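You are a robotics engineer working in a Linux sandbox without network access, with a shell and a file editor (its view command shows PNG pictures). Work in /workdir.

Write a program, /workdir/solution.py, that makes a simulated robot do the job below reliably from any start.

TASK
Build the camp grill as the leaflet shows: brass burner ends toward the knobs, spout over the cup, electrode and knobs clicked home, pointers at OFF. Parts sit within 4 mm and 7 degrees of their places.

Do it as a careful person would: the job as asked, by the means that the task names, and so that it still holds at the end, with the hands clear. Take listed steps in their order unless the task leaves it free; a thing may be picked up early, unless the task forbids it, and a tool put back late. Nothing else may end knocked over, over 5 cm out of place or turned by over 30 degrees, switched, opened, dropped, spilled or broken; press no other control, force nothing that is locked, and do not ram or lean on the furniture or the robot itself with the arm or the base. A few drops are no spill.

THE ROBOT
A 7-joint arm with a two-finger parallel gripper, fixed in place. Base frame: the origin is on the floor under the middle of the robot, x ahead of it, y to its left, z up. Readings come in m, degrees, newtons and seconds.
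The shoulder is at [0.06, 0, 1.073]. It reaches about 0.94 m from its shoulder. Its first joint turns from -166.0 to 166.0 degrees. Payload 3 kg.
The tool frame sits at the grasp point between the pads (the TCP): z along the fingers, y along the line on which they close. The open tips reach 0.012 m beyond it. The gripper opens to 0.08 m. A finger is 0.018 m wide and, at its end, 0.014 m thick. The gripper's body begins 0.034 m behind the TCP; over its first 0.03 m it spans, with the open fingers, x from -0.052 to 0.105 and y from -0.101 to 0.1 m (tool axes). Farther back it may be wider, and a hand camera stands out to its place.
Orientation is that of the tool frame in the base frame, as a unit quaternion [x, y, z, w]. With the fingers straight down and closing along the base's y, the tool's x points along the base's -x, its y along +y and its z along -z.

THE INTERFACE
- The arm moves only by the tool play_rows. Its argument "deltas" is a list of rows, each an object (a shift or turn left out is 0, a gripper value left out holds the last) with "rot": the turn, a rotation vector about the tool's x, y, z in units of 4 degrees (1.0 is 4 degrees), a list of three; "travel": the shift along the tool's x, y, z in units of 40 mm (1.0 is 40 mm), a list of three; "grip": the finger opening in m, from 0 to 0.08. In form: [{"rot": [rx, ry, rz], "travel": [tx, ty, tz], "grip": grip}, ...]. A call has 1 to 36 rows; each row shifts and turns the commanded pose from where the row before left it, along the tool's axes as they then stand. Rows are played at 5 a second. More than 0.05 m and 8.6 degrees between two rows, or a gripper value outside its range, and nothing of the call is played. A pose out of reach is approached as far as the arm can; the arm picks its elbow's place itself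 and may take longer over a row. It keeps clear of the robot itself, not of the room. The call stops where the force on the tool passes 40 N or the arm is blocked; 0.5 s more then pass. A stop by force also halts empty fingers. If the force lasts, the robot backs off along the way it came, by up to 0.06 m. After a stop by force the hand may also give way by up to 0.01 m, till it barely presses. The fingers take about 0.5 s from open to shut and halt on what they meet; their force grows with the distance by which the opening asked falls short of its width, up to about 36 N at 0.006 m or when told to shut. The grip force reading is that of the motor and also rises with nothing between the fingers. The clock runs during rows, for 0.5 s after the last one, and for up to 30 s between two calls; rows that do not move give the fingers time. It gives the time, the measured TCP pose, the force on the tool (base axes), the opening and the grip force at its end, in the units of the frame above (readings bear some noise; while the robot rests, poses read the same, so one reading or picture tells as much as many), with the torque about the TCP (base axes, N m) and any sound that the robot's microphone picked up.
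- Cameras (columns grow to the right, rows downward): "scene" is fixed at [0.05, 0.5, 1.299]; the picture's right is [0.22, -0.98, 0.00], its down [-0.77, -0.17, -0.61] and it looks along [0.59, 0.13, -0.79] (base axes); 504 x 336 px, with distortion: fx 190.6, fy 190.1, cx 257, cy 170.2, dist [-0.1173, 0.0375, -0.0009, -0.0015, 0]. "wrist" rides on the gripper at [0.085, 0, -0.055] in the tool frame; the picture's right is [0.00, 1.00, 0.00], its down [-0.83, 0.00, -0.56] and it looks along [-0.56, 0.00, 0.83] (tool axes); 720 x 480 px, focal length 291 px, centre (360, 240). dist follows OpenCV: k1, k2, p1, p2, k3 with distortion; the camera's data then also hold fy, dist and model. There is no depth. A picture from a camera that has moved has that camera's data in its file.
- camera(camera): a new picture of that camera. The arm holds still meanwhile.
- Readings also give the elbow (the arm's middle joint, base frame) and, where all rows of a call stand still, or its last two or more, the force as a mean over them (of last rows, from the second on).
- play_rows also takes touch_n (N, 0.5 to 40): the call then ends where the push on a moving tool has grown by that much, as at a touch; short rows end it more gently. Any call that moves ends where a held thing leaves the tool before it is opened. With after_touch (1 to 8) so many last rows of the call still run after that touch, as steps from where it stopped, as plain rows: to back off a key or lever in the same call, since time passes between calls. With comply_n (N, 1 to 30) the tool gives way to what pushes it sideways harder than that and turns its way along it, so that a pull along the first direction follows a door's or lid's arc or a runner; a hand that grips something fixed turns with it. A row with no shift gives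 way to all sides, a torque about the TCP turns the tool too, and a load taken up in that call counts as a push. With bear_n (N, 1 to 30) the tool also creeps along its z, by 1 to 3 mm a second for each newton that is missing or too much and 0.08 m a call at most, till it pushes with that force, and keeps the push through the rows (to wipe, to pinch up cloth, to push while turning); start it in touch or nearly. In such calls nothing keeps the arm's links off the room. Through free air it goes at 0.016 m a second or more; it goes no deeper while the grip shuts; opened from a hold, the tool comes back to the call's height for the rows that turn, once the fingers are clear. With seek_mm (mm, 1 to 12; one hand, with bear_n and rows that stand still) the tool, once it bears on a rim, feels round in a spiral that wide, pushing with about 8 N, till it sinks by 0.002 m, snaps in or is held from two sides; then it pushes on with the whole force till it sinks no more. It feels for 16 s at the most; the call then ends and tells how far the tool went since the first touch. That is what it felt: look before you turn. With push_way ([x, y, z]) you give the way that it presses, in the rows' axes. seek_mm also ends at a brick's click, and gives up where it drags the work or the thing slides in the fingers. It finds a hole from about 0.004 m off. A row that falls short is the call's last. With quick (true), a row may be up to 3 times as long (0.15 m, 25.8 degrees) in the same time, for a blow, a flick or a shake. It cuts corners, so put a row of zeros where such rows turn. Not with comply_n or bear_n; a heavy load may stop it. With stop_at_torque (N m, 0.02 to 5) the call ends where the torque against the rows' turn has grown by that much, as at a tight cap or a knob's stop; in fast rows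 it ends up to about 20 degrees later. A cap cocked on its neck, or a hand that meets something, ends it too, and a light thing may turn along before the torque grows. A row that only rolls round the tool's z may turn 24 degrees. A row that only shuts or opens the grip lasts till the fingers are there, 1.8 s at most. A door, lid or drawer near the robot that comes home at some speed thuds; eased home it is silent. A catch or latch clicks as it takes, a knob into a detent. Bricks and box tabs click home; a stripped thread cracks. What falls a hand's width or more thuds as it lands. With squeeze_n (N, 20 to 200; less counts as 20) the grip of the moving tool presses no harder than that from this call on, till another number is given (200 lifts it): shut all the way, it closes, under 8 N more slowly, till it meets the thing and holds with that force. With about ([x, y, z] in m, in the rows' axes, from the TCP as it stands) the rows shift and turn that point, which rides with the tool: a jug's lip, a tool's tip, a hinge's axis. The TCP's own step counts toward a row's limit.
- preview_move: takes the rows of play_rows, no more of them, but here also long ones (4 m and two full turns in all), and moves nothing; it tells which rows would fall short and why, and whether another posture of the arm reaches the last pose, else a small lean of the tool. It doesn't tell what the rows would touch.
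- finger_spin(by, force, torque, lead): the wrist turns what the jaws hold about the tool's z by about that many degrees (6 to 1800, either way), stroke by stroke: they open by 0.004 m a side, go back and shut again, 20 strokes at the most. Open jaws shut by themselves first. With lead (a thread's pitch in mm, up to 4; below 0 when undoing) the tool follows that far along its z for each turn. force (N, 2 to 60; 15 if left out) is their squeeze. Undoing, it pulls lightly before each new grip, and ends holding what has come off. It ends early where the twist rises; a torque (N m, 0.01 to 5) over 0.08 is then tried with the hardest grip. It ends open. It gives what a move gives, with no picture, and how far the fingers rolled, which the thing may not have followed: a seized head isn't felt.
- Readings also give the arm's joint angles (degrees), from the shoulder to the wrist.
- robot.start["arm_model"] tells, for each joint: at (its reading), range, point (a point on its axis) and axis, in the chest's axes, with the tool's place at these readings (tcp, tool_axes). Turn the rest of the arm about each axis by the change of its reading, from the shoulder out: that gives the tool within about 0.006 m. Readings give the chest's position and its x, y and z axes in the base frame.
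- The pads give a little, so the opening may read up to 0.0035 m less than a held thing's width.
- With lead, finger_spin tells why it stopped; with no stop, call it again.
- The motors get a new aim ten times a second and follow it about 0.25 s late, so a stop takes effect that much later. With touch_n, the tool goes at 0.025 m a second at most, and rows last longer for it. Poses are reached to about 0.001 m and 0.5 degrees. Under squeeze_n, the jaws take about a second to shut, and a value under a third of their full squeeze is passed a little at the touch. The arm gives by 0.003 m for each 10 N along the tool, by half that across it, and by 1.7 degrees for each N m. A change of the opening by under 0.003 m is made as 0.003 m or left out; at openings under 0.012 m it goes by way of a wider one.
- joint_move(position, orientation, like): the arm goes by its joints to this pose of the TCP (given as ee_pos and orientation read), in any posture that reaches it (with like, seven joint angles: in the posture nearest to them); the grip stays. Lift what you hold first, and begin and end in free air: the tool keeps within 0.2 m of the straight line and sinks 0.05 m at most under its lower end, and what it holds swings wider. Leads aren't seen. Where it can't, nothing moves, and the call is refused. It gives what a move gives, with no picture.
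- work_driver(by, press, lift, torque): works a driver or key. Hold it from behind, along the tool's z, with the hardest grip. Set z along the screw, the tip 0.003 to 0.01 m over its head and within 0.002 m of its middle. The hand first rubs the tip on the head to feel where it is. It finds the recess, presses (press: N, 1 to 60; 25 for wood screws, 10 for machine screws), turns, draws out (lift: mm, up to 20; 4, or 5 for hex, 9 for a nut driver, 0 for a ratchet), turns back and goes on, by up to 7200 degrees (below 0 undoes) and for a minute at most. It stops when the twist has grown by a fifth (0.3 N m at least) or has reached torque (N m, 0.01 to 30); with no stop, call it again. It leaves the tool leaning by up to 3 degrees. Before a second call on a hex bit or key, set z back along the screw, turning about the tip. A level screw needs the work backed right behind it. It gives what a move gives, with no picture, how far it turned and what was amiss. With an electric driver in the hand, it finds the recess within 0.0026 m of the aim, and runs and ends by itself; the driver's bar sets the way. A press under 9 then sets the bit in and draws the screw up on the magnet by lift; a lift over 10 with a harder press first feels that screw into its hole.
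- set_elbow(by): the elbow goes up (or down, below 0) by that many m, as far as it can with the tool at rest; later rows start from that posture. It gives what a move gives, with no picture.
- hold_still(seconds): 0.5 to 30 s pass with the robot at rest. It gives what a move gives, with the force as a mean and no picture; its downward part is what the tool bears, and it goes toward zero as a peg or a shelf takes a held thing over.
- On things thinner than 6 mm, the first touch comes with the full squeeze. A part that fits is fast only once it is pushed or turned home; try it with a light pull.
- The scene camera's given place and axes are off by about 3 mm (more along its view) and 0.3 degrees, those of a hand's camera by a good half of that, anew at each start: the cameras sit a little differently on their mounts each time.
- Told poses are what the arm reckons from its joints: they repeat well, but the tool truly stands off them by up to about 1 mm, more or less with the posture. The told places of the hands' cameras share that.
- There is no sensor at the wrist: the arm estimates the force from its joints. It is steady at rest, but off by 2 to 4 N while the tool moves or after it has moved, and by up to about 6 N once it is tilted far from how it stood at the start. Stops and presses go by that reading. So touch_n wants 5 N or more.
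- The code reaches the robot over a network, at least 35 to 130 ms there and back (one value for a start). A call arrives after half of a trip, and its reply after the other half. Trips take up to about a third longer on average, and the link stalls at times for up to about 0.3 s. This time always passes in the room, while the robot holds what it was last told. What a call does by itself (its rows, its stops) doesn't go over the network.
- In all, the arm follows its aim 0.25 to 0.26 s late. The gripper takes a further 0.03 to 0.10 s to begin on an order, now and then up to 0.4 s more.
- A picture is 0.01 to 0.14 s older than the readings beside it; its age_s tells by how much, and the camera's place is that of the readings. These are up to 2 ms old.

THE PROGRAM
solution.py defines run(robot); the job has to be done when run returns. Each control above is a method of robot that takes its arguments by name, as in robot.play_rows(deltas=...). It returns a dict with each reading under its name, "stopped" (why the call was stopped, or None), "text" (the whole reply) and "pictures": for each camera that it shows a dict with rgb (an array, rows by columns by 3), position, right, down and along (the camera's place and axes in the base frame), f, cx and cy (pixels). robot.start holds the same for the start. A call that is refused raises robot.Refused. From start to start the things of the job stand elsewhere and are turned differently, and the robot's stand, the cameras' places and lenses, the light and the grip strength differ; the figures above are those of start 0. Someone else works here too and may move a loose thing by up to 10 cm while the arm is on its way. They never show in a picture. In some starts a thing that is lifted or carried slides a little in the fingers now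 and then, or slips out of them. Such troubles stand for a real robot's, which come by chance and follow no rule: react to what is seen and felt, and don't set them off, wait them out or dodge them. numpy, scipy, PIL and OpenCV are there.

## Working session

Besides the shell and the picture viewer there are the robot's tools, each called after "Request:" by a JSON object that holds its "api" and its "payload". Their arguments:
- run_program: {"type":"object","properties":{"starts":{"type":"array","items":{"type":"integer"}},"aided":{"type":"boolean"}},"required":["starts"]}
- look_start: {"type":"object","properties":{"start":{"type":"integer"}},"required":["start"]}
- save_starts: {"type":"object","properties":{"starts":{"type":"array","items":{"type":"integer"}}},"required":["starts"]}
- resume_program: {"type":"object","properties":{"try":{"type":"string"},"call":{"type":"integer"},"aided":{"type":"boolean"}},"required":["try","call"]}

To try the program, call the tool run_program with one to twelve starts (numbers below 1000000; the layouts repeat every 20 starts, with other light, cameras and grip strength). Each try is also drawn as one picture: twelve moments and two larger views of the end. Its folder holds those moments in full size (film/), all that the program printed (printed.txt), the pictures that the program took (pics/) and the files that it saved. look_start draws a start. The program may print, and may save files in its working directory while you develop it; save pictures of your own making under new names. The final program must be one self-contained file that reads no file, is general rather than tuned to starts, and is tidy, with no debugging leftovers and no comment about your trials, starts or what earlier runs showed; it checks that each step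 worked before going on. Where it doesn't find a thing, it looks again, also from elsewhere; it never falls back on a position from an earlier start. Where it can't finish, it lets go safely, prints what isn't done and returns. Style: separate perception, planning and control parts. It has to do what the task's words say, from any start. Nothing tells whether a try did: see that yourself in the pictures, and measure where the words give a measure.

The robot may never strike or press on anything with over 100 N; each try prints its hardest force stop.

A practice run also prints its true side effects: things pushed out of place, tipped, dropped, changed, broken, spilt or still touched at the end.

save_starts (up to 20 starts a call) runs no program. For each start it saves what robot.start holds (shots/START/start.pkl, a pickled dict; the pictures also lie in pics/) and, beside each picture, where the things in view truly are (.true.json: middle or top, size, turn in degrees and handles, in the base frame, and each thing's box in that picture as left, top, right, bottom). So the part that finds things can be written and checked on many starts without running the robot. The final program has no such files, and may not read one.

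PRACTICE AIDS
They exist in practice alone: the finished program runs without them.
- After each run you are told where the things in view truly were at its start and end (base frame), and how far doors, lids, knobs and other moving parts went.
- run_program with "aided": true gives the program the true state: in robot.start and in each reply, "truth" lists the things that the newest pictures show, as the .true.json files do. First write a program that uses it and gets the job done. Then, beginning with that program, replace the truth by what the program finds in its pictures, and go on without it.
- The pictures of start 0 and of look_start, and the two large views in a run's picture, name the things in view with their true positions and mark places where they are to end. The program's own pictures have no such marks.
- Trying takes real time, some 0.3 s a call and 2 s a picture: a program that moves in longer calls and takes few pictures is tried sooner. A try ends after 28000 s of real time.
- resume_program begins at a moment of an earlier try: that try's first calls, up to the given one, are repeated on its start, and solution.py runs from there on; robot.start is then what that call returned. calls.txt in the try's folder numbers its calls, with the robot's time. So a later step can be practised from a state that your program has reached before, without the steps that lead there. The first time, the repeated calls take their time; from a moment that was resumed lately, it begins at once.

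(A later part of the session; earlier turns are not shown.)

```bash
cd /workdir && cat src/60_planner.py
```

```text
# ----------------------------------------------------------------------------
# Planning: grips, viewpoints and routes
# ----------------------------------------------------------------------------

RELEASE_GAP = 3.5
FINGER_PLAY = {14: 0.0, 9: 0.2, 5: 0.8, 3: 3.0}     # spare opening before a grip, and its cost


@dataclass(eq=False)
class Place:
    """Where a part may be put: a seat, or a stopover from which it can be gripped better."""
    host: Thing
    local: np.ndarray
    entry: float = 0.0
    seat: int = None
    cost: float = 0.0

    @property
    def pose(self):
        return self.host.pose @ self.local


@dataclass
class Plan:
    """How to take a part and where to put it, or else the way to slide it free."""
    grip: Grip
    opening: float
    cost: float
    place: Place = None
    way: list = None


def cost_of(plan):
    return plan.cost if plan else np.inf


def is_roomy(plan):
    return plan is not None and plan.opening > plan.grip.width + 4


def way_out(tool):
    """The steepest direction in which open fingers can leave what lies between them."""
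    return unit(UP - tool[2, 1] * tool[:3, 1] - 1e-3 * tool[:3, 2])


def steepness(tools):
    """The cost of tool poses that are not upright; most of it goes to jaws that don't close level."""
    return (1 + tools[..., 2, 2]) + 3 * np.abs(tools[..., 2, 1])


def heading_of(tool):
    return np.degrees(np.arctan2(-tool[0, 1], tool[1, 1]))


def spread(toll, start):
    """The least sum of tolls from the start to each cell of a grid."""
    distance = np.full(toll.shape, np.inf)
    distance[start] = 0
    for _ in range(max(toll.shape)):
        distance = np.minimum(distance, minimum_filter(distance, 3) + toll)
        for axis in range(toll.ndim):
            distance = np.minimum(distance, minimum_filter(distance, np.eye(toll.ndim, dtype=int)[axis] * 2 + 1) + 0.7 * toll)
    return distance


def trace_back(distance, end):
    """The cells from the start to the end."""
    way = [np.array(end)]
    while distance[tuple(way[0])] > 0:
        near = np.clip(way[0] + grid_of(*[(-1, 0, 1)] * distance.ndim).astype(int), 0, np.array(distance.shape) - 1)
        way.insert(0, near[distance[tuple(near.T)].argmin()])
    return way


class Planner:
    """Chooses tool poses that the arm reaches and that keep the hand clear of things."""

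    def __init__(self, kinematics, world):
        self.kinematics, self.world = kinematics, world
        self.hand, self.coarse_hand = hand_shape().skin(4), hand_shape().skin(14)
        self.shut_fingers = finger_shape(0.1).skin(2)

    def relief(self, *left_out):
        return Relief(self.world.others(*left_out), yaw_of(self.world.one(FIREBOX).pose))

    def fingers(self, opening):
        return self.shut_fingers + np.sign(self.shut_fingers[:, 1:2]) * (0, opening / 2, 0)

    def body(self, opening, load=None):
        """Points on all that travels with the tool; load is a shape with its pose in the tool frame."""
        points = [self.coarse_hand, self.fingers(opening)[::12]]
        return np.vstack(points + ([apply(load[1], load[0].skin(12))] if load else []))

    def finger_risk(self, relief, tool, opening):
        """How near the fingers come to things at this pose and on their way out."""
        way = way_out(tool)
        poses = [shift(*step * way) @ tool for step in ((0, 15, 30) if way[2] < 0.99 else (0,))]
        tight = relief.room(poses, self.fingers(opening), 0, 1, 2, 4).min(1) < 0.4
        return np.inf if tight[0] else np.dot((1.0, 0.6, 0.3), tight[1:])

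    def hand_risk(self, relief, poses):
        near, far = relief.room(poses, self.hand, 2, 7)
        return np.where(near < 1.5, np.inf, np.clip(1 - far / 8, 0, 1))

    def effort(self, relief, poses):
        """Postures for the poses and their strain, which is endless where the arm can't go."""
        joints, short = self.kinematics.solve(poses)
        _, anchors, _ = self.kinematics.forward(joints)
        blocked = short > 0.5
        for share in (0.0, 0.3, 0.6):
            link = anchors[:, 4] + share * (anchors[:, 3] - anchors[:, 4])
            blocked |= relief.room([shift(*point) for point in link], [(0, 0, 0)], 70)[0] < 75
        return joints, np.where(blocked, np.inf, self.kinematics.strain(joints))

    def _rate(self, relief, poses, costs):
        """Adds the hand's risk and the arm's strain to the costs; also gives the postures."""
        costs = np.where(poses[:, 2, 2] > 0.1, np.inf, costs)
        joints = np.zeros((len(poses), 7))
        for measure in ("hand", "arm"):
            good = np.isfinite(costs)
            if good.any() and measure == "hand":
                costs[good] += self.hand_risk(relief, poses[good])
            elif good.any():
                joints[good], strain = self.effort(relief, poses[good])
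                costs[good] += strain + self.effort(relief, shift(z=70) @ poses[good])[1]
        return costs, joints

    def _rate_grips(self, relief, holds, costs):
        """The same for pairs of a part's pose and a grip, both at rest and tipped up."""
        if any(grip.tilt for _, grip in holds):
            costs = self._rate(relief, np.array([raised(pose @ tipped(grip.tilt) @ grip.tool, 30)
                                                 for pose, grip in holds]), costs)[0]
        return self._rate(relief, np.array([pose @ grip.tool for pose, grip in holds]), costs)

    def usable(self, thing, grips):
        """The likeliest grips that come from above as the thing now lies, and don't run into it."""
        def clear(grip):
            shape, way = thing.kind.shape, way_out(thing.pose @ grip.tool) @ thing.pose[:3, :3]
            fingers = apply(grip.tool, self.fingers(grip.width + 3)[::5])
            return not shape.touches(apply(grip.tool, self.hand), 3) and (
                shape.touches(fingers, 0) or not any(shape.touches(fingers + back * way, 0) for back in (8, 16, 30)))

        grips = sorted((grip for grip in grips if (thing.pose @ grip.tool)[2, 2] < -0.25),
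                       key=lambda grip: grip.cost + steepness(thing.pose @ grip.tool))
        return [grip for grip in grips[:240] if clear(grip)]

    def picks(self, relief, thing, grips):
        """The grips that can be had where the thing lies: (grip, opening, cost, posture)."""
        grips = self.usable(thing, grips)
        if not grips:
            return []
        tools = np.array([thing.pose @ grip.tool for grip in grips])
        options = np.array([[self.finger_risk(relief, tool, min(grip.width + play, 80)) + cost
                             for play, cost in FINGER_PLAY.items()] for grip, tool in zip(grips, tools)])
        options[np.isinf(options[:, -1])] = np.inf
        openings = np.array(list(FINGER_PLAY))[options.argmin(1)] + [grip.width for grip in grips]
        costs = options.min(1) + steepness(tools) + [grip.cost for grip in grips]
        costs, joints = self._rate_grips(relief, [(thing.pose, grip) for grip in grips], costs)
        return [pick for pick in zip(grips, openings, costs, joints) if np.isfinite(pick[2])]

    def plans(self, relief, picks, places):
        """Yields the ways to put a part at one of the places after one of the picks, about best first."""
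        pairs = [(pick, place, place.pose @ pick[0].result.tool) for pick, place in product(picks, places)]
        pairs = sorted(((pick[2] + place.cost + steepness(tool), pick, place, tool) for pick, place, tool in pairs
                        if tool[2, 2] < 0.1), key=lambda pair: pair[0])
        for first in range(0, len(pairs), 500):
            costs, picks, places, tools = zip(*pairs[first:first + 500])
            costs = [cost + self.finger_risk(relief, tool, pick[0].result.width + RELEASE_GAP)
                     for cost, pick, tool in zip(costs, picks, tools)]
            costs, joints = self._rate_grips(relief, [(place.pose, pick[0].result) for pick, place in zip(picks, places)], costs)
            costs += np.abs(joints - [pick[3] for pick in picks])[:, 4:].sum(1) / 300
            for k in np.argsort(costs)[:np.isfinite(costs).sum()]:
                yield Plan(*picks[k][:2], costs[k], places[k])

    def seating(self, thing, relief=None):
        """The best plan that takes the thing straight to a free seat, if there is one."""
        kind, relief = thing.kind, relief or self.relief(thing)
        seats = [Place(self.world.one(FIREBOX), pose, kind.entry, seat) for seat in self.world.free_seats(kind)
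                 for pose in turned_alike(kind, kind.seats[seat])]
        return next(self.plans(relief, self.picks(relief, thing, kind.grips), seats), None)

    def stands(self, relief, thing):
        """The stands on the grill from which the thing could go on to a seat."""
        kind, firebox = thing.kind, self.world.one(FIREBOX)
        rooms = relief.room([firebox.pose @ stand for stand in kind.stands], kind.shape.skin(6), 3)[0]
        onward = [(stand, self.seating(Thing(kind, firebox.pose @ stand), relief))
                  for stand, room in zip(kind.stands, rooms) if room > -2 - kind.entry * kind.round]
        return [Place(firebox, pose, kind.entry * kind.round, cost=plan.cost) for stand, plan in onward if plan
                for pose in turned_alike(kind, stand)]

    def open_spots(self, relief, thing):
        """For each tray and the plate, the point of its floor with the most room round it."""
        for host in self.world.things:
            if host.kind.floor and host is not thing and tilt_of(host.pose) < 3:
                points = grid_of(*np.outer(host.kind.shape.hull.max(0)[:2], np.linspace(-0.7, 0.7, 9)), (host.kind.floor,))
                rooms = relief.room([host.pose @ shift(*point) for point in points], [(0, 0, 2)], 20, 30, 40, 55, 70)
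                yield host, points[((rooms > 0).sum(0) - np.hypot(*points.T[:2]) / 200).argmax()]

    def lay_downs(self, relief, thing):
        """Open places where the thing can be let go so that it comes to rest as near upright as may be."""
        shape, turns = thing.kind.shape, []
        rests = [(thing.pose[:3, :3] @ rest[2, :3], round(tilt_of(rest))) for rest in thing.kind.rests]
        for tilt in {tilt for _, tilt in rests if tilt < tilt_of(thing.pose) + 30}:
            top = max((top for top, its_tilt in rests if its_tilt == tilt), key=lambda top: top[2])
            angle = np.degrees(np.arccos(np.clip(top[2], -1, 1)))
            for short in (0, 14, 28)[:1 + 2 * int(angle > 45)]:
                pose = turn(*unit(np.cross(top, UP)) * (angle - short)) @ thing.pose
                turns.append((turn(z=-yaw_of(pose)) @ pose, tilt / 12 + short / 12))
        places = [Place(host, shift(*spot[:2]) @ resting_on(spot[2], shape, turn(z=yaw) @ pose), cost=cost)
                  for host, spot in self.open_spots(relief, thing) for pose, cost in turns for yaw in ALL_ROUND]
        rooms = relief.room([place.pose for place in places], shape.skin(10), 6)[0] if places else []
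        return [replace(place, local=raised(place.local, fall), cost=place.cost + fall / 2)
                for place, room in zip(places, rooms) if room > -2 for fall in (0, 8, 16)]

    def setting_down(self, thing, relief=None):
        """The best plan that lays the thing down in an open place, if there is one."""
        relief = relief or self.relief(thing)
        picks = self.picks(relief, thing, [*thing.kind.grips, *thing.kind.spare_grips])
        return next(self.plans(relief, picks, self.lay_downs(relief, thing)), None) if picks else None

    def best_plan(self, thing, relief=None):
        """Straight to a seat with a roomy grip if that can be; else a slide, a tight grip or a stopover."""
        kind, relief = thing.kind, relief or self.relief(thing)
        plan = self.seating(thing, relief)
        if not is_roomy(plan) and kind.presses and not self.picks(relief, thing, kind.spare_grips):
            plan = self.slide(relief, thing) or plan
        if plan is None and kind.stands:
            grips = kind.grips if kind.round else [*kind.grips, *kind.spare_grips]
            plan = next(self.plans(relief, self.picks(relief, thing, grips), self.stands(relief, thing)), None)
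        return plan or self.setting_down(thing, relief)

    def hindrance(self, thing):
        """The small loose part without which the thing could be gripped much better, if there is one."""
        def distance(part):
            return np.linalg.norm(apply(thing.pose, thing.kind.shape.points) - part.middle, axis=1).min()

        near = [part for kind in (KNOB, CUP) for part in self.world.loose(kind) if part is not thing and distance(part) < 65]
        cost = cost_of(self.best_plan(thing))
        return next((part for part in sorted(near, key=distance)
                     if cost_of(self.best_plan(thing, self.relief(thing, part))) < cost - 2 and self.setting_down(part)), None)

    def slide(self, relief, thing):
        """For a hemmed-in thing: where to press on it, and its way to a place where it can be gripped."""
        presses = self.usable(thing, thing.kind.presses)
        if not presses:
            return None
        steps = np.arange(-30, 31) * 3.5
        moves, size = grid_of(steps, steps, (0,)), (len(steps),) * 2
        poses = np.array([shift(*move) @ thing.pose for move in moves])
        skin = thing.kind.shape.skin(14) + 2 * thing.pose[2, :3]
        rubbing = np.dot((60, 6, 1), np.array(relief.room(poses, skin, 0, 1, 4)) < 0)
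        near = (rubbing < 60) | (np.linalg.norm(moves, axis=1) < 6)
        start, ways = (30, 30), []
        for press in presses:
            toll = np.full(len(poses), np.inf)
            clear = relief.room(poses[near] @ press.tool, self.body(press.width), 2)[0] > 0
            toll[near] = np.where(clear, 1 + rubbing[near], np.inf)
            toll = toll.reshape(size)
            if not np.isfinite(toll[start] + self._rate(relief, (thing.pose @ press.tool)[None], [0.0])[0][0]):
                continue
            distance = spread(toll, start)
            behind = moves[:, :2] @ (thing.middle - (thing.pose @ press.tool)[:3, 3])[:2] > -1
            reached = np.flatnonzero(np.isfinite(distance.ravel()) & (rubbing < 6) & behind)
            total = distance.ravel()[reached] + self._cramp(relief, thing, poses[reached])
            for end in reached[np.argsort(total)[:40:8]]:
                moved = Thing(thing.kind, poses[end])
                if self.picks(relief, moved, thing.kind.spare_grips) or self.seating(moved, relief):
                    way = trace_back(distance, np.unravel_index(end, size))
                    way = [inverse(thing.pose) @ poses[np.ravel_multi_index(cell, size)] for cell in way]
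                    ways.append(Plan(press, press.width, total[reached == end][0], way=way))
                    break
            if len(ways) > 1:
                break
        return min(ways, key=lambda plan: plan.cost, default=None)

    def _cramp(self, relief, thing, poses):
        """For each pose of the thing, how little room its easiest grips would have."""
        best = np.full(len(poses), np.inf)
        for grip in self.usable(thing, [*thing.kind.grips, *thing.kind.spare_grips])[:3]:
            rooms = relief.room(poses @ grip.tool, self.body(grip.width + 5), 1, 3, 6, 10)
            best = np.minimum(best, np.dot((1000, 40, 15, 5), np.array(rooms) < 0.3))
        return best

    def standoff(self, tool, distance, aside=0):
        """The tool drawn back and to its upper or nearer side, and raised till the open hand is clear."""
        side = tool[:3, 1] * np.sign(tool[:3, 1] @ (5 * UP - unit(tool[:3, 3] * (1, 1, 0))))
        pose = shift(*distance * way_out(tool) + aside * side) @ tool
        return raised(pose, max(0, 4 - self.relief().room([pose], self.body(80), 3).min()))

    def viewpoint(self, point, distance, heading, body, pitch=-12):
        """A free tool pose with the point in clear view, as near as may be to the wishes."""
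        relief = self.relief()
        ray = NOMINAL_MOUNT[:3, :3] @ unit((0, -0.15, 1))
        wishes = grid_of(np.arange(-180, 180, 15), (0, -15, 15, 30), (0, 30, 70, 120))
        poses = np.array([shift(*point) @ tool_down(heading + turned, pitch + leaned)
                          @ shift(*(-NOMINAL_MOUNT[:3, 3] - (distance + back) * ray)) for turned, leaned, back in wishes])
        costs = np.abs(wishes) @ (1 / 45, 1 / 25, 1 / 40) + self.effort(relief, poses)[1]
        costs[relief.room(poses, body, 15)[0] < 15] = np.inf
        return poses[costs.argmin()] if np.isfinite(costs.min()) else None

    def routes(self, start, joints, goal, body, relief):
        """Ways from start to goal, lowest first: straight up, across above all things, straight down."""
        goal_joints = self.kinematics.solve([goal])[0][0]
        expected = (goal_joints - joints) @ (1, 0, 1, 0, 0, 0, -1)
        swing = expected + wrap(heading_of(goal) - heading_of(start) - expected)
        unswung = frame(turn(z=-swing)[:3, :3] @ goal[:3, :3], goal[:3, 3])
        distance, angle = gap(start, unswung)
        shares = np.linspace(0, 1, int(np.clip(max(distance / 20, (angle + abs(swing)) / 8), 2, 30)) + 1)
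        inward = unit((self.kinematics.anchors[0] - (start + goal)[:3, 3] / 2) * (1, 1, 0))
        routes = []
        for bow in (0, 80, -80, 160):
            poses = np.array([blend(start, unswung, share) for share in shares])
            poses[:, :3, :3] = [turn(z=share * swing)[:3, :3] for share in shares] @ poses[:, :3, :3]
            poses[:, :3, 3] += np.outer(bow * np.sin(np.pi * shares), inward)
            lack = 12 - relief.room(poses, body, 15)[0]
            level = np.where(lack > 0, poses[:, 2, 3] + lack, 0).max()
            poses[:, 2, 3] = np.maximum(poses[:, 2, 3], level)
            routes.append((poses[:, 2, 3].mean() + abs(bow) / 3, list(poses)))
        return [poses for _, poses in sorted(routes, key=lambda route: route[0])]
```

```bash
cd /workdir && cat src/80_hands.py src/70_arm.py
```

```text
# ----------------------------------------------------------------------------
# Control: taking, sliding and putting
# ----------------------------------------------------------------------------

GIVE = 0.3      # how far the arm gives along the tool, in mm for each N


class Handler:
    """Takes parts and puts them down."""

    def __init__(self, scout):
        self.scout = scout
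        self.arm, self.world, self.planner = scout.arm, scout.world, scout.planner

    def sink(self, goal, heights, touch=7, way=UP):
        """Comes down in stages, each of which takes out the error left; tells how far short a touch stopped it."""
        for height in heights:
            left = (self.arm.pose - goal)[:3, 3] @ way - height
            if left > -2 and not self.arm.move(shift(*height * way) @ goal, np.clip(left / 6, 1.2, 5), touch_n=touch):
                break
        return (self.arm.pose - goal)[:3, 3] @ way

    def rise(self, goal, way=UP):
        """Eases off along way, and goes on to the goal."""
        clear = shift(*15 * way) @ self.arm.pose
        self.arm.play(self.arm.rows([clear], 4) + self.arm.rows([goal], 12, clear))

    def withdraw(self, opening):
        """Lets go with the fingers at this opening, and opens them fully once they are clear."""
        self.arm.set_fingers(opening)
        self.rise(self.planner.standoff(self.arm.pose, 60), way_out(self.arm.pose))
        self.arm.set_fingers(80)

    def tool_for(self, pose):
        return pose @ inverse(self.scout.hold)

    def guide(self, poses, step, touch):
        """Takes the held part through the poses."""
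        self.arm.play(self.arm.rows([self.tool_for(pose) for pose in poses], step), touch_n=touch)

    def tilt_over(self, pose):
        return tilt_of(inverse(pose) @ self.arm.pose @ self.scout.hold)

    def swing(self, pose, share):
        """Tips the held plate about its far pins to this share of the grip's tilt; other parts stay as they are."""
        tilt = self.scout.grip.tilt
        if tilt:
            shares = np.linspace(min(self.tilt_over(pose) / abs(tilt), 1), share, 9)
            self.guide([raised(pose @ tipped(share * tilt), 1.5 + 2 * share) for share in shares], 15, 14)

    def aim_at(self, thing, planning):
        """Looks at the thing from ever closer; ends just above it, with the plan for it."""
        views = []
        for distance, aside in ((100, thing.kind.aside), (35, 0), (35, 0), (35, 0)):
            plan = planning(thing)
            if plan is None:
                raise Amiss(thing, "can't be gripped where it lies")
            pose = self.planner.standoff(thing.pose @ plan.grip.tool, distance, aside)
            if len(views) > 1 and max(gap(self.arm.pose, pose)) < 8:
                break
            self.scout.travel(pose)
            if len(views) < 3:
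                views.append(self.scout.look())
                self.scout.confirm(thing, views)
        return plan

    def slide(self, thing, plan):
        """Draws the thing along the plan's way with the fingertips resting on it."""
        arm, press = self.arm, thing.pose @ plan.grip.tool
        arm.set_fingers(plan.opening)
        if abs(self.sink(press, (12, 4, -5), 5)) < 3.5:
            offset = arm.pose[2, 3] - press[2, 3]
            way = [raised(thing.pose @ step @ plan.grip.tool, offset) for step in plan.way[1:]]
            arm.play(arm.rows(way, 6), bear_n=6)
            thing.pose = raised(arm.pose, -offset) @ inverse(plan.grip.tool)
        self.withdraw(plan.opening)

    def close_on(self, thing, plan):
        """Brings the fingers round the thing and shuts them."""
        arm, goal = self.arm, thing.pose @ plan.grip.tool
        way = way_out(goal)
        arm.set_fingers(plan.opening)
        self.sink(goal, (14, 6), way=way)
        unloaded, heights = arm.force @ way, (-4,) if plan.grip.bottoms else (0, 0)
        short = self.sink(goal, heights, 6, way)
        if short > 2:
            raise Trouble(f"the fingers met something beside the {thing.kind.name}")
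        if arm.force @ way - unloaded > 2 or (arm.stopped and plan.grip.tilt):
            arm.move(shift(*(0.8 if arm.stopped else 0.8 + short - heights[-1]) * way) @ arm.pose)
        arm.set_fingers(0, squeeze_n=thing.kind.squeeze)
        arm.rest()
        if not -4 < arm.opening - plan.grip.result.width < 2.5:
            raise Trouble(f"the fingers missed the {thing.kind.name}")

    def take(self, thing, planning):
        """Picks the thing up as the planning says; tells where it is to go."""
        arm, scout = self.arm, self.scout
        for _ in range(3):
            plan = self.aim_at(thing, planning)
            if plan.way is None:
                break
            self.slide(thing, plan)
        else:
            raise Trouble(f"the {thing.kind.name} did not slide free")
        self.close_on(thing, plan)
        error = (inverse(arm.pose) @ thing.pose - inverse(plan.grip.tool))[:3, 3] * (1, 0, 1)
        scout.load, scout.grip = thing, plan.grip.result
        scout.hold = shift(*error) @ inverse(scout.grip.tool)
        thing.pose = arm.pose @ scout.hold
        self.world.things.remove(thing)
        self.swing(thing.pose, 1)
        self.rise(raised(arm.pose, 30))
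        scout.look()
        return plan.place

    def hover(self, place):
        """The tool pose that has the held part over the place, clear of the host and the parts in it."""
        host = self.world.base_of(place.host)
        top = max(apply(thing.pose, thing.kind.shape.hull)[:, 2].max() for thing in [host, *self.world.seated_in(host)])
        bottom = apply(place.pose, self.scout.load.kind.shape.hull)[:, 2].min()
        return raised(self.tool_for(place.pose @ tipped(self.scout.grip.tilt)), max(place.entry + 30, top + 15 - bottom))

    def put(self, place):
        """Brings the held part to the place and lets go of it there."""
        scout, kind, tilt = self.scout, self.scout.load.kind, self.scout.grip.tilt
        host, to_seat = self.world.base_of(place.host), place.seat is not None
        for aside in (0, 0, 2, -2, 0):
            scout.travel(self.hover(place))
            if not scout.follow(host):
                continue
            scout.travel(self.hover(place))
            self.sink(self.tool_for(place.pose @ tipped(tilt)), (place.entry + 18, place.entry + 10))
            if tilt:
                return self.lay_plate(place.pose)
            self.world.refresh(host, [scout.look()])
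            aim = place.pose @ shift(y=aside * bool(place.entry))
            self.guide([aim @ pose for pose in kind.way_in if to_seat], 1.5, 12)
            if self.lower(self.tool_for(aim), place.entry, kind.push * to_seat):
                return self.release(self.arm.pose @ scout.hold)
            self.rise(raised(self.arm.pose, place.entry + 15))
        raise Trouble(f"the {kind.name} did not go in")

    def lay_plate(self, pose):
        """Swings the plate down and lets go of it; if it then isn't home, it is taken anew from there."""
        self.swing(pose, 0)
        if self.tilt_over(pose) > 8:
            self.swing(pose, 1)
            self.rise(raised(self.arm.pose, 30))
            raise Trouble("the cooking plate met something on its way down")
        if not self.arm.stopped:
            self.sink(self.tool_for(pose), (-4,))
        self.release(pose)

    def lower(self, goal, entry, push):
        """Lowers the part into its guides, feeling round if it meets a rim; tells whether it is home."""
        arm, clicks = self.arm, self.arm.clicks
        if not entry:
            return self.sink(goal, (6, 2, -6), 5) < 10
        down = (-goal[2, :3]).tolist()
        if self.sink(goal, (entry + 5, entry + 1, 3, -5)) > max(entry - 3, 3.5):
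            arm.play([{}] * 8, bear_n=push or 8, seek_mm=3, push_way=down)
        if push and arm.clicks == clicks:
            arm.play([{}] * 8, bear_n=push, push_way=down)
            arm.move(raised(arm.pose, GIVE * push))
        return -4 < arm.pose[2, 3] - goal[2, 3] < max(3, entry / 3) and (not push or arm.clicks > clicks)

    def put_back(self):
        """Sets the held part down where it came from."""
        pose, tilt = self.scout.load.pose, self.scout.grip.tilt
        self.scout.travel(raised(self.tool_for(pose @ tipped(tilt)), 35))
        if tilt:
            return self.lay_plate(pose)
        self.sink(self.tool_for(pose), (12, 4, -8))
        self.release(self.arm.pose @ self.scout.hold)

    def release(self, pose):
        """Lets go of the held part, which then should be at this pose."""
        thing, self.scout.load = self.scout.load, None
        thing.pose = pose
        self.world.things.append(thing)
        self.withdraw(max(self.scout.grip.width, self.arm.opening) + RELEASE_GAP + 1.5)
# ----------------------------------------------------------------------------
# Control: the robot's tools in mm and degrees
# ----------------------------------------------------------------------------

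class Trouble(Exception):
    """A step did not go as it should."""


class Dropped(Trouble):
    """The held thing left the fingers."""


def row_between(a, b):
    twist = to_twist(inverse(a) @ b)
    return {"travel": (twist[:3] / 40).tolist(), "rot": (twist[3:] / 4).tolist()}


class Arm:
    """Moves the tool along poses, works the fingers and takes pictures."""

    def __init__(self, robot):
        self.robot = robot
        self.kinematics = Kinematics(robot.start["arm_model"], robot.start["chest position"])
        self.lens = Lens()
        self.camera_offsets = []
        self.clicks = 0
        self._note(robot.start)

    def _note(self, reply):
        self.reply = reply
        rotation = Rotation.from_quat(reply["orientation"]).as_matrix()
        self.pose = frame(rotation, 1000 * np.array(reply["ee_pos"]))
        self.joints = np.array(reply["joint angles"], float)
        self.opening = 1000 * reply["gripper_width"]
        self.force = np.array(reply["contact_force"], float)
        self.stopped = reply["stopped"]
        self.clicks += any(sound in str(reply.get("heard")) for sound in ("click", "snap"))

    def play(self, rows, **options):
        """Plays the rows; tells whether they ran to their end."""
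        for first in range(0, len(rows), 36):
            self._note(self.robot.play_rows(deltas=rows[first:first + 36], **options))
            if "left the tool" in str(self.stopped):
                raise Dropped("a part slipped from the fingers")
            if self.stopped:
                return False
        return True

    def rows(self, poses, step, start=None):
        """Rows of at most step mm through the poses."""
        rows, last = [], self.pose if start is None else start
        for pose in poses:
            distance, angle = gap(last, pose)
            count = int(max(distance / step, angle / 8.3)) + 1
            between = [blend(last, pose, k / count) for k in range(count + 1)]
            rows += [row_between(a, b) for a, b in zip(between[:-1], between[1:])]
            last = pose
        return rows

    def move(self, pose, step=20.0, **options):
        return self.play(self.rows([pose], step), **options)

    def can_follow(self, poses):
        rows = [row_between(a, b) for a, b in zip([self.pose, *poses], poses)]
        return "row" not in str(self.robot.preview_move(deltas=rows).get("would fall short"))

    def take_route(self, route, goal):
        """Up to the route, along it and down to the goal, with a pause at each corner."""
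        rise, fall = (abs(a[2, 3] - b[2, 3]) > 3 for a, b in ((self.pose, route[0]), (route[-1], goal)))
        return self.play(self.rows(route[:1], 18) + [{}] * int(rise) + self.rows(route[1:], 35, route[0])
                         + [{}] * int(fall) + self.rows([goal], 18, route[-1]))

    def raise_elbow(self):
        self._note(self.robot.set_elbow(by=0.25))

    def take_usual_posture(self):
        """Comes back to the tool's present pose by way of the joints."""
        like = self.kinematics.solve([self.pose])[0][0].tolist()
        self._note(self.robot.joint_move(position=self.reply["ee_pos"], orientation=self.reply["orientation"], like=like))

    def set_fingers(self, opening, **options):
        self.play([{"grip": float(np.clip(opening, 0, 80)) / 1000}], **options)

    def rest(self, seconds=0.5):
        self._note(self.robot.hold_still(seconds=seconds))

    def look(self):
        """A wrist picture. Its camera data tell the tool's pose more finely than the readings."""
        self.rest()
        picture = self.robot.camera(camera="wrist")["pictures"]["wrist"]
        axes = np.array([picture["right"], picture["down"], picture["along"]]).T
        camera = frame(Rotation.from_matrix(axes).as_matrix(), 1000 * np.array(picture["position"]))
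        tool = camera @ inverse(NOMINAL_MOUNT)
        self.camera_offsets.append(tool[:3, 3] - self.pose[:3, 3])
        self.pose = shift(*-np.mean(self.camera_offsets, 0)) @ tool
        return View(picture, self.pose, self.opening, self.lens)
```

```bash
cd /workdir && cat src/25_kinds.py; cat dev/tr.sh; cat dev/trace.py dev/spy.py dev/drop.py tmp/q_guards.py
```

```text
# ----------------------------------------------------------------------------
# Models: how each kind of thing rests, is gripped and is seated
# ----------------------------------------------------------------------------

def tool_down(heading, pitch=0.0):
    """Fingers down with the camera looking toward heading; pitch leans the fingers that way."""
    return turn(z=heading) @ turn(y=180 - pitch)


@dataclass(eq=False)
class Grip:
    tool: np.ndarray            # the tool's pose in the part's frame
    width: float
    cost: float = 0.0
    tilt: float = 0.0           # how far the part is tipped up while it is carried
    bottoms: bool = False       # the fingertips go down till they touch
    becomes: "Grip" = None      # the grip that results, if the fingers turn the part as they shut

    @property
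    def result(self):
        return self.becomes or self


@dataclass(eq=False)
class Kind:
    name: str
    shape: Shape
    count: int = 1
    span: float = 360.0         # the turn after which it looks the same
    round: bool = False
    packed: tuple = (frame(),)  # how it may lie in its tray
    rests: tuple = (frame(),)   # how it may lie on a level top
    leans: tuple = ()           # how else it may end up after a fall
    floor: float = None         # the height of its floor, if parts may be laid on that
    grips: tuple = ()
    spare_grips: tuple = ()     # those that only serve to lay it down elsewhere
    presses: tuple = ()         # where the fingertips may rest on it to slide it
    seats: tuple = ()           # its places in the firebox's frame
    stands: tuple = ()          # places there from which a lying one can be taken to its seat
    entry: float = 0.0          # how far above its seat it meets its guides
    way_in: tuple = ()          # the poses through which it goes into its guides, in the seat's frame
    aside: float = 0.0          # how far from the side the first close look is taken
    squeeze: float = 200.0
    push: float = 0.0           # the force that clicks it home


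def turned_alike(kind, pose, step=30):
    """The poses at which a part sits just as well as at this one; a round one is turned in steps."""
    return [pose @ turn(z=angle) for angle in np.arange(0, 360, step if kind.round else kind.span)]


def pinches(points, headings, width, pitches=(0,), cost=0.0, reach_cost=0.01):
    """Grips from above; those near the part's middle and with an upright tool cost least."""
    return [Grip(shift(*point) @ tool_down(heading, pitch), width,
                 cost + reach_cost * np.hypot(*point[:2]) + abs(pitch) / 30)
            for point in points for heading in headings for pitch in pitches]


def pinches_all_round(centre, headings, width, depths):
    """Grips from every side about the closing line, with the tool's point so far short of the centre."""
    return [Grip(shift(*centre) @ tool_down(heading, pitch) @ shift(z=-depth), width, depth / 10)
            for heading in headings for pitch in range(0, 360, 15) for depth in depths]


def lying(rest, grips):
    """Grips that are told for a part lying as in rest, in the part's own frame."""
    return [replace(grip, tool=inverse(rest) @ grip.tool) for grip in grips]


ALONG_Y, ALONG_X, ALL_ROUND = (0, 180), (90, 270), range(0, 360, 30)
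LEANS = (0, -10, 10, -20, 20)
ON_ITS_SIDE = shift(0, 22, 6.5) @ turn(x=90)


def electrode_kind():
    """A lying electrode is first stood in a post. A hemmed-in one is pinched by its ends, above its pins."""
    across = [Grip(shift(0, -along, 14 + abs(pitch) / 6.5) @ tool_down(90, pitch), 13, abs(pitch) / 30 + abs(along - 2) / 10)
              for along in (2, 6, -2) for pitch in (0, -10, 10, 20)]
    off_middle = [Grip(shift(0, -along, FINGER_TIP + tip) @ tool_down(heading), 13, abs(along) / 10 + tip / 5)
                  for along in (1, 6, 10, 14, 17, -4, -8, -12, -15) for heading in ALONG_X for tip in (2, 5, 8)]
    by_ends = [Grip(shift(0, -0.75, 6.5) @ tool_down(heading, pitch) @ shift(aside, 0, -FINGER_TIP - above), 26.5,
                    above + abs(pitch) / 40 + (aside / 6) ** 2, bottoms=True)
               for heading, pitch, above, aside in grid_of(ALONG_Y, range(-30, 31, 10), (2.8, 4.2), (0, -3.5, 3.5, -6, 6))]
    return Kind("electrode", electrode_shape(), round=True, packed=(shift(z=2), ON_ITS_SIDE), rests=(ON_ITS_SIDE,),
                leans=[turn(x=angle) for angle in (0, 25, 50, 70, 110, 130, 155, 180)],
                grips=pinches([(0, 0, 29)], ALL_ROUND, 13, (0, -15, 15)) + lying(ON_ITS_SIDE, across),
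                spare_grips=lying(ON_ITS_SIDE, off_middle + by_ends), seats=(shift(0, 0, 22.5),), entry=9, push=25,
                stands=[shift(x, y, POST_TOP - 9.5) for x, y in POSTS])


def tipped(angle):
    """The plate in its own frame, opened like a lid about its back pins, or its front pins for an angle below 0."""
    hinge = shift(0, 78 * np.sign(angle), 2.5)
    return raised(hinge, 10 * np.sin(np.radians(abs(angle)))) @ turn(x=-angle) @ inverse(hinge)


def plate_grips():
    """Held level by its rim the plate pries the fingers open, so it is carried hanging."""
    return [Grip(shift(x, 86 * side, 26) @ tool_down(heading), 4, (40 - tilt) / 8 + (x / 25) ** 2, -side * tilt, True)
            for x, side in ((0, 1), (-25, 1), (25, 1), (-20, -1), (20, -1), (-35, -1), (35, -1))
            for heading in ALONG_Y for tilt in (40, 34, 28, 22, 15)]


def scoop(grip, angle):
    """The grip for a guard that lies flat: one finger comes in under its top edge and lifts it to the other."""
    edge = shift(0, 0, 68)
    tool = edge @ turn(x=-angle) @ shift(0, 34.5 * np.sign(angle)) @ inverse(edge) @ grip.tool
    return Grip(tool, 72, grip.cost + 2, becomes=grip)


def guard_kind(name, length):
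    """A guard has little play lengthwise: one corner goes in first and is slid to its channel's end.

    One that lies flat is pinched by its edges and laid across a corner of the plate, to be scooped up from there.
    """
    seats, corner = GUARD_SEATS[length], shift(length / 2)
    slanted = corner @ turn(y=np.degrees(7 / length)) @ inverse(corner)
    way_in = [shift(x, 0, z) @ slanted for x, z in ((-3, 26), (-3, 18), (2.2, 18))] + [shift(2.2, 0, 10), shift(0, 0, 8)]
    points = grid_of(np.linspace(22 - length / 2, length / 2 - 22, 7), (0,), (61,))
    grips = [grip for pitch in (12, 22, 0, -12, 32, -22, 42)
             for grip in pinches(points, ALONG_Y, 2.8, (pitch,), (abs(pitch - 12) - abs(pitch)) / 30, 0.025)]
    scoops = [scoop(grip, angle) for grip in grips for angle in (20, -20, 31, -31) if abs(grip.tool[0, 3]) < 30]
    flat = [shift(z=1.4) @ turn(x=90) @ turn(z=angle) @ shift(z=-34) for angle in (0, 180)]
    by_edges = [Grip(shift(x, 34 * np.sign(roll), tip) @ turn(x=roll) @ shift(0, -34 * np.sign(roll), FINGER_TIP) @ tool_down(heading),
                     68 - roll ** 2 / 120, abs(x) / 15 + tip / 2 + abs(roll) / 20, bottoms=True)
                for x, heading, tip, roll in grid_of((0, -15, 15, -30, 30), ALONG_Y, (0.8, 1.8), (0, -7, 7, -14, 14))]
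    presses = pinches([(0, 0, 2.8 + FINGER_TIP)], ALONG_X, 60) + pinches([(0, 0, 2.8 + FINGER_TIP)], ALONG_Y, 20, cost=0.5)
    stands = [shift(105 * x, 75 * y, PLATE_SEAT + 30) @ turn(z=np.degrees(np.arctan2(x, -y)) + skew) @ flat[0]
              for x, y, skew in grid_of(SIDES, SIDES, (0, -20, 20, -40, 40))]
    return Kind(name, guard_shape(length), len(seats), 180, rests=flat[:1], grips=grips + scoops,
                leans=[turn(x=angle) for angle in (0, 15, 30, 45, 135, 150, 165)],
                spare_grips=lying(flat[0], by_edges) + lying(flat[1], by_edges),
                presses=lying(flat[0], presses) + lying(flat[1], presses),
                seats=seats, stands=stands, entry=22, way_in=way_in, aside=60)


PLATE_SEAT = 73.3
FIREBOX = Kind("firebox", firebox_shape())
LEAFLET = Kind("leaflet", leaflet_shape())
BURNER_TRAY = Kind("burner tray", tray_shape(260, 130), span=180, floor=TRAY_FLOOR)
PLATE_TRAY = Kind("plate tray", tray_shape(270, 190, holder=True), span=180, floor=TRAY_FLOOR)
ELECTRODE = electrode_kind()
BURNER = Kind("burner", burner_shape(), 2, rests=[turn(x=angle) for angle in (0, 90, 180, 270)],
              grips=pinches(grid_of((0, -20, 20, -40, 40), (0,), (16,)), ALONG_Y, 20, LEANS),
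              seats=[shift(0, 45 * side, 29) for side in SIDES], entry=11)
SHIELD = Kind("flame shield", shield_shape(), 2, 180, rests=[turn(x=angle) for angle in (0, 156)],
              grips=pinches(grid_of((0, -25, 25, -50, 50), (0,), (14,)), ALONG_Y, 40)
              + pinches(grid_of((0, -25, 25, -50, 50), (0,), (15.2,)), ALONG_Y, 40, (-10, 10), 0.6),
              presses=pinches([(0, 14 * side, 16.7 + FINGER_TIP) for side in SIDES], ALONG_X, 70, LEANS),
              seats=[shift(0, 45 * side, 52) for side in SIDES], entry=10)
CUP = Kind("grease cup", cup_shape(), span=180,
           rests=[frame(), turn(x=90), turn(x=-90), turn(y=90), turn(y=-90), turn(x=180)],
           grips=pinches([(0, 0, 31)], ALONG_X, 55.2, LEANS)
           + pinches([(-27, 0, 31), (27, 0, 31)], ALONG_X, 1.2, LEANS, 1.0)
           + pinches([(0, -19, 31), (0, 19, 31)], ALONG_Y, 1.2, LEANS, 1.0),
           spare_grips=pinches_all_round((0, 0, 18), ALONG_X, 55.2, (4, 12))
           + pinches_all_round((0, 0, 18), ALONG_Y, 39.2, (4, 12)),
           seats=(shift(0, -118, 29),), entry=16, squeeze=20)
KNOB = Kind("knob", knob_shape(), 2,
            rests=[frame(), turn(x=131), turn(x=-131), turn(x=180), *(turn(x=90) @ turn(z=angle) for angle in ALL_ROUND)],
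            grips=pinches([(0, 0, 31.8)], ALONG_Y, 11) + pinches([(0, 0, 15)], ALL_ROUND, 33, cost=1.5),
            spare_grips=pinches_all_round((0, 0, 9), range(0, 360, 15), 33, (0, 6)),
            seats=[shift(165, 45 * side, 61.5) for side in SIDES], entry=14, push=25)
PLATE = Kind("cooking plate", plate_shape(), floor=12.7, grips=plate_grips(), seats=(shift(z=PLATE_SEAT),), entry=9)
SHORT_GUARD = guard_kind("short wind guard", 130)
LONG_GUARD = guard_kind("long wind guard", 190)

ORDER = (ELECTRODE, BURNER, SHIELD, CUP, KNOB, PLATE, LONG_GUARD, SHORT_GUARD)
#!/bin/bash
# tr.sh RUN FROM TO : condensed trace
awk -F'[][|]' -v a=$2 -v b=$3 '$2>=a && $2<=b' /workdir/runs/$1*/trace.txt | grep -v "${4:-refit\|\] q \|sink [0-9]\|hold 0.[789]}" | sed 's/stopped in row.*/STOP/; s/array//g; s/  */ /g' | cut -c1-${W:-210} | awk '{k=substr($0,index($0," "))} k!=p{print} {p=k}'
import traceback
_LOG=[]
def _say(*a):
    _LOG.append(f'[{len(_S.calls)}|v{len(_S.views)-1}] '+' '.join(str(x) for x in a))
np.set_printoptions(precision=1,suppress=True,linewidth=200)
def _wrap(cls,name,after=None,before=None):
    f=getattr(cls,name)
    def g(self,*a,**k):
        b=before(self,*a,**k) if before else None
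        r=f(self,*a,**k)
        if after: after(self,r,b,*a,**k)
        return r
    setattr(cls,name,g)
_wrap(World,'refit',before=lambda s,t,*a,**k:t.pose.copy(),after=lambda s,r,b,t,*a,**k:_say('refit',t.kind.name,'%.2f'%t.support,to_twist(inverse(b)@t.pose),'z%.1f'%t.pose[2,3]))
def _look_after(s,r,b):
    _S.views[-1]['world']=[(t.kind.name,t.pose.copy(),t.seat) for t in s.world.things]
    if s.load:
        _S.views[-1]['load']=(s.load.kind.name,s.hold.copy(),b)
        _say('hold','%.2f'%s.load.support,to_twist(s.hold@inverse(b)),'o%.1f'%s.arm.opening,'F',s.arm.force)
_wrap(Scout,'look',before=lambda s:None if s.hold is None else s.hold.copy(),after=_look_after)
_wrap(Handler,'sink',after=lambda s,r,b,goal,h,*a,**k:_say('sink',h[-1],'err',(s.arm.pose-goal)[:3,3],rotation_vector(inverse(goal)@s.arm.pose),'F',s.arm.force,str(s.arm.stopped)[:30]))
_wrap(Handler,'swing',after=lambda s,r,b,p,o:s.scout.grip.tilt and _say('swing',o,s.scout.grip.tilt,to_twist(inverse(p)@s.arm.pose@s.scout.hold),'o%.1f'%s.arm.opening,'F',s.arm.force,str(s.arm.stopped)[:30]))
_wrap(Handler,'guide',after=lambda s,r,b,p,*a:len(p)==5 and _say('guide',to_twist(inverse(p[-1])@s.arm.pose@s.scout.hold),'F',s.arm.force,str(s.arm.stopped)[:30]))
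_wrap(Planner,'best_plan',after=lambda s,r,b,t,*a:_say('plan',t.kind.name,r and ('%.1f o%.1f w%.1f'%(r.cost,r.opening,r.grip.width),r.grip.tool[:3,3],'h%.0f'%heading_of(t.pose@r.grip.tool),'p%.0f'%(180-tilt_of(t.pose@r.grip.tool)),r.way and len(r.way),r.place and (r.place.host.kind.name,r.place.seat,round(tilt_of(r.place.pose))))))
_wrap(Planner,'hindrance',after=lambda s,r,b,t:_say('hindrance',r and r.kind.name))
_wrap(Arm,'take_usual_posture',after=lambda s,r,b:_say('unwound',s.joints.round(),s.stopped))
_wrap(Handler,'close_on',after=lambda s,r,b,t,p:_say('closed o%.1f'%s.arm.opening,'F',s.arm.force))
_wrap(Handler,'lower',after=lambda s,r,b,g,*a:_say('lower',r,'short %.1f'%(s.arm.pose[2,3]-g[2,3]),'clicks',s.arm.clicks))
_wrap(Scout,'travel',after=lambda s,r,b,*a:abs(s.arm.joints[2])>25 and _say('q',s.arm.joints.round().astype(int)))
def _truth(kind=None): return [(t['centre'],t['yaw'],t['tilt']) for t in _S.truth or [] if t['name'].split()[-1] in kind.name+' tube'*(kind is BURNER)]
_wrap(World,'strays',after=lambda s,r,b,k,*a:_say('stray',k.name,[('%.2f'%q,apply(p,k.shape.middle),'%.0f %.0f'%(yaw_of(p),tilt_of(p))) for q,p in r[:3]],'TRUE',_truth(k)))
_wrap(World,'find_moved',after=lambda s,r,b,t,*a:_say('moved',t.kind.name,r,t.pose[:3,3]))
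_wrap(Job,'recover',before=lambda s,t:_say('RECOVER',t,s.scout.load and s.scout.load.kind.name,s.arm.pose[:3,3],s.arm.stopped))
def _inst(s,r,b,t,*a):
    if t.seat is not None: _say('seat',t.kind.name,apply(inverse(s.world.seat_pose(t.kind,t.seat)),t.middle)-t.kind.shape.middle)
_wrap(Job,'move',after=_inst)
MOST_TROUBLES=6
_print=print
def print(*a):
    _say('>>',*a)
_run=run
def run(robot):
    global _S
    _S=Spy(robot); t0=time.process_time()
    try: _run(_S)
    except Exception: _say(traceback.format_exc()); _print(traceback.format_exc()[-300:])
    finally:
        _print([l.split('>> ')[1] for l in _LOG if '>> ' in l and 'in place' not in l][:14])
        _say('cpu %.0f'%(time.process_time()-t0)); open('trace.txt','w').write('\n'.join(_LOG)+'\n'); _S.save()
import pickle, time
class Spy:
    """development only: logs calls, pictures and truth"""
    def __init__(s,robot):
        s.r=robot; s.start=robot.start; s.Refused=robot.Refused; s.calls=[]; s.truth=robot.start.get('truth'); s.views=[]; s.notes=[]
    def __getattr__(s,name):
        f=getattr(s.r,name)
        def call(**kw):
            rep=f(**kw)
            if rep.get('truth'): s.truth=rep['truth']
            s.calls.append((name,kw,{k:v for k,v in rep.items() if k!='pictures'}))
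            return rep
        return call
    def save(s):
        pickle.dump(dict(views=s.views,calls=s.calls,notes=s.notes,start={k:v for k,v in s.start.items() if k!='pictures'}),open('log.pkl','wb'))
_look=Arm.look
def _spy_look(self):
    v=_look(self); s=self.robot
    v.index=len(s.views)
    s.views.append(dict(jpg=cv2.imencode('.png',v.rgb)[1],f=v.focal,cx=v.centre[0]+.5,cy=v.centre[1]+.5,tool=v.tool.copy(),opening=v.opening,mount=v.lens.mount.copy(),white=v.lens.white.copy(),truth=s.truth,joints=self.joints,call=len(s.calls)))
    return v
Arm.look=_spy_look
# practice only: lets go of a part on purpose, to exercise the recovery
import random, zlib
DROP_CHANCE=globals().get('DROP_CHANCE',{})
MOST_TROUBLES=16
_dropped=set()
_put=Handler.put
def _drop_put(self,place):
    s=self.scout; kind=s.load.kind; key=(kind.name,len(self.world.free_seats(kind)))
    rng=random.Random(zlib.crc32(repr((key,np.round(self.world.one(FIREBOX).pose[:2,3],2).tolist(),globals().get('DROP_SEED',0))).encode()))
    if key not in _dropped and rng.random()<DROP_CHANCE.get(kind.name,0):
        _dropped.add(key); arm=self.arm; goal=self.hover(place); share=rng.choice([0,rng.random(),rng.random(),rng.random(),1.0])
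        route=next(r for r in self.planner.routes(arm.pose,arm.joints,goal,s.body(),self.planner.relief()) if arm.can_follow([*r,goal]))
        part=route[:max(1,round(share*len(route)))]
        if share>0: arm.take_route(part,part[-1])
        _say('DROP',kind.name,'%.2f'%share,(arm.pose@s.hold)[:3,3])
        arm._note(arm.robot.play_rows(deltas=[{'grip':min(arm.opening+8,80)/1000}])); arm.rest(1)
        raise Dropped('let go on purpose: '+kind.name)
    return _put(self,place)
Handler.put=_drop_put
DROP_CHANCE={'long wind guard':1,'short wind guard':1}
Job.undone=lambda s:[k for k in (PLATE,LONG_GUARD,SHORT_GUARD) if s.world.free_seats(k)]
```

```bash
cd /workdir && W=260 dev/tr.sh 024_start3 20 130 'zzz' | head -70; cat runs/024_start3*/calls.txt | sed -n 30,56p | cut -c1-200
```

```text
[39|v9] plan cooking plate ('1.1 o18.0 w4.0', ([ 0., 86., 26.]), 'h135', 'p0', None, ('firebox', 0, 0))
[43|v10] refit cooking plate 0.76 [ 0.2 0.1 -0.1 0. -0. 0.1] z743.7
[43|v10] plan cooking plate ('1.1 o18.0 w4.0', ([ 0., 86., 26.]), 'h135', 'p0', None, ('firebox', 0, 0))
[47|v11] refit cooking plate 0.73 [-0.1 -0. -0. 0. 0. -0. ] z743.6
[47|v11] plan cooking plate ('1.1 o18.0 w4.0', ([ 0., 86., 26.]), 'h135', 'p0', None, ('firebox', 0, 0))
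[50|v11] sink 6 err [ 0.2 -0.3 16.8] [-0. -0.3 0.2] F [-1.1 1.2 2.7] STOP
[51|v11] sink -4 err [ 0.2 -0.5 16.8] [-0.1 -0.2 0.2] F [-1.8 -0.8 2.2] STOP
[51|v11] >> the fingers met something beside the cooking plate
[51|v11] RECOVER the fingers met something beside the cooking plate None [296.9 756.2 786.5] STOP
[68|v14] refit plate tray 0.33 [0. 0. 0. 0. 0. 0.] z740.1
[68|v14] moved plate tray False [224.8 684.9 740.1]
[68|v14] refit cooking plate 0.50 [ 0.2 -21. -0.1 -0.2 0.2 180. ] z743.6
[68|v14] refit grease cup 0.37 [0. 0. 0. 0. 0. 0.] z744.0
[68|v14] refit electrode 0.47 [ 2.2 -6.7 7.9 -1.6 -0.7 0. ] z753.9
[68|v14] stray grease cup [('0.59', ([321.9, 713.2, 793.1]), '-45 92'), ('0.58', ([258.9, 775.9, 794.4]), '-44 91'), ('0.51', ([266.9, 816.6, 792.1]), '-45 85')] TRUE [([0.172, 0.507, 0.762], -45.0, 0)]
[68|v14] stray long wind guard [('0.56', ([182.8, 583.3, 789. ]), '130 20'), ('0.46', ([154.5, 727.4, 802.1]), '-135 147'), ('0.41', ([295.7, 782. , 778.1]), '137 164')] TRUE [([0.302, 0.761, 0.778], -45.0, 0), ([0.765, 0.341, 0.778], -45.0, 0), ([0.767, 0.286
[94|v20] plan cooking plate ('1.3 o18.0 w4.0', ([ 0., 86., 26.]), 'h135', 'p0', None, ('firebox', 0, 0))
[98|v21] refit cooking plate 0.57 [-0.3 2.6 0.1 -0. 0. -0.1] z743.6
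[98|v21] plan cooking plate ('1.3 o18.0 w4.0', ([ 0., 86., 26.]), 'h135', 'p0', None, ('firebox', 0, 0))
[102|v22] refit cooking plate 0.64 [ 0.2 0.6 -0.1 -0. 0. -0.4] z743.5
[102|v22] plan cooking plate ('1.3 o18.0 w4.0', ([ 0., 86., 26.]), 'h135', 'p0', None, ('firebox', 0, 0))
[105|v22] sink 6 err [0.6 0.5 6.2] [0.3 0.4 0.1] F [-0.5 -0.9 1.1] None
[106|v22] sink -4 err [ 0.2 0. -1.1] [0. 0. 0.2] F [-0.8 0.7 1.1] STOP
[109|v22] >> the fingers missed the cooking plate
[109|v22] RECOVER the fingers missed the cooking plate None [158.1 618.2 769.5] None
[125|v25] refit firebox 0.86 [-0.8 -0. 0.1 0. -0. 0. ] z740.1
[125|v25] refit plate tray 0.51 [ 1.1 0. -0.2 0. -0. 0. ] z739.9
[125|v25] refit cooking plate 0.76 [-0.2 0.4 0.1 -0. -0. 0.4] z743.6
[125|v25] refit knob 0.10 [0. 0. 0. 0. 0. 0.] z744.0
[125|v25] refit knob 0.07 [0. 0. 0. 0. 0. 0.] z744.0
[125|v25] refit electrode 0.25 [0. 0. 0. 0. 0. 0.] z753.9
[125|v25] refit grease cup 0.23 [0. 0. 0. 0. 0. 0.] z793.8
[125|v25] refit long wind guard 0.34 [0. 0. 0. 0. 0. 0.] z812.2
[125|v25] stray electrode [('0.82', ([119.9, 551.7, 769.5]), '-72 1'), ('0.45', ([178.7, 457.8, 756.7]), '2 155'), ('0.43', ([ 95. , 527. , 749.3]), '-144 52')] TRUE [([0.12, 0.551, 0.768], -45.0, 0)]
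[125|v25] stray grease cup [('0.58', ([146.2, 481.3, 757.9]), '135 86'), ('0.40', ([315.2, 730.3, 791.3]), '-45 13'), ('0.27', ([172.7, 509.8, 777.1]), '136 88')] TRUE [([0.172, 0.507, 0.762], -45.0, 0)]
[125|v25] stray knob [('0.30', ([ 18.4, 628.7, 758.6]), '137 85'), ('0.30', ([ 80.4, 590.6, 769.6]), '120 137'), ('0.30', ([ 63.6, 584.6, 757.1]), '-40 90')] TRUE [([0.038, 0.638, 0.758], -45.0, 0), ([0.084, 0.593, 0.758], -45.0, 0)]
30 44.5 s preview_move
31 47.7 s play_rows
32 48.6 s set_elbow
33 49.6 s hold_still
34 49.7 s camera
35 49.8 s preview_move
36 52.9 s play_rows
37 54.2 s set_elbow
38 55.3 s hold_still
39 55.3 s camera
40 65.9 s preview_move
41 71.6 s play_rows
42 72.7 s hold_still
43 72.7 s camera
44 73.3 s preview_move
45 75.0 s play_rows
46 76.0 s hold_still
47 76.0 s camera
48 77.8 s play_rows
49 79.7 s play_rows
50 81.1 s play_rows
51 82.3 s play_rows
52 83.3 s play_rows
53 85.4 s play_rows
54 86.6 s play_rows
55 86.8 s preview_move
56 89.3 s play_rows
```

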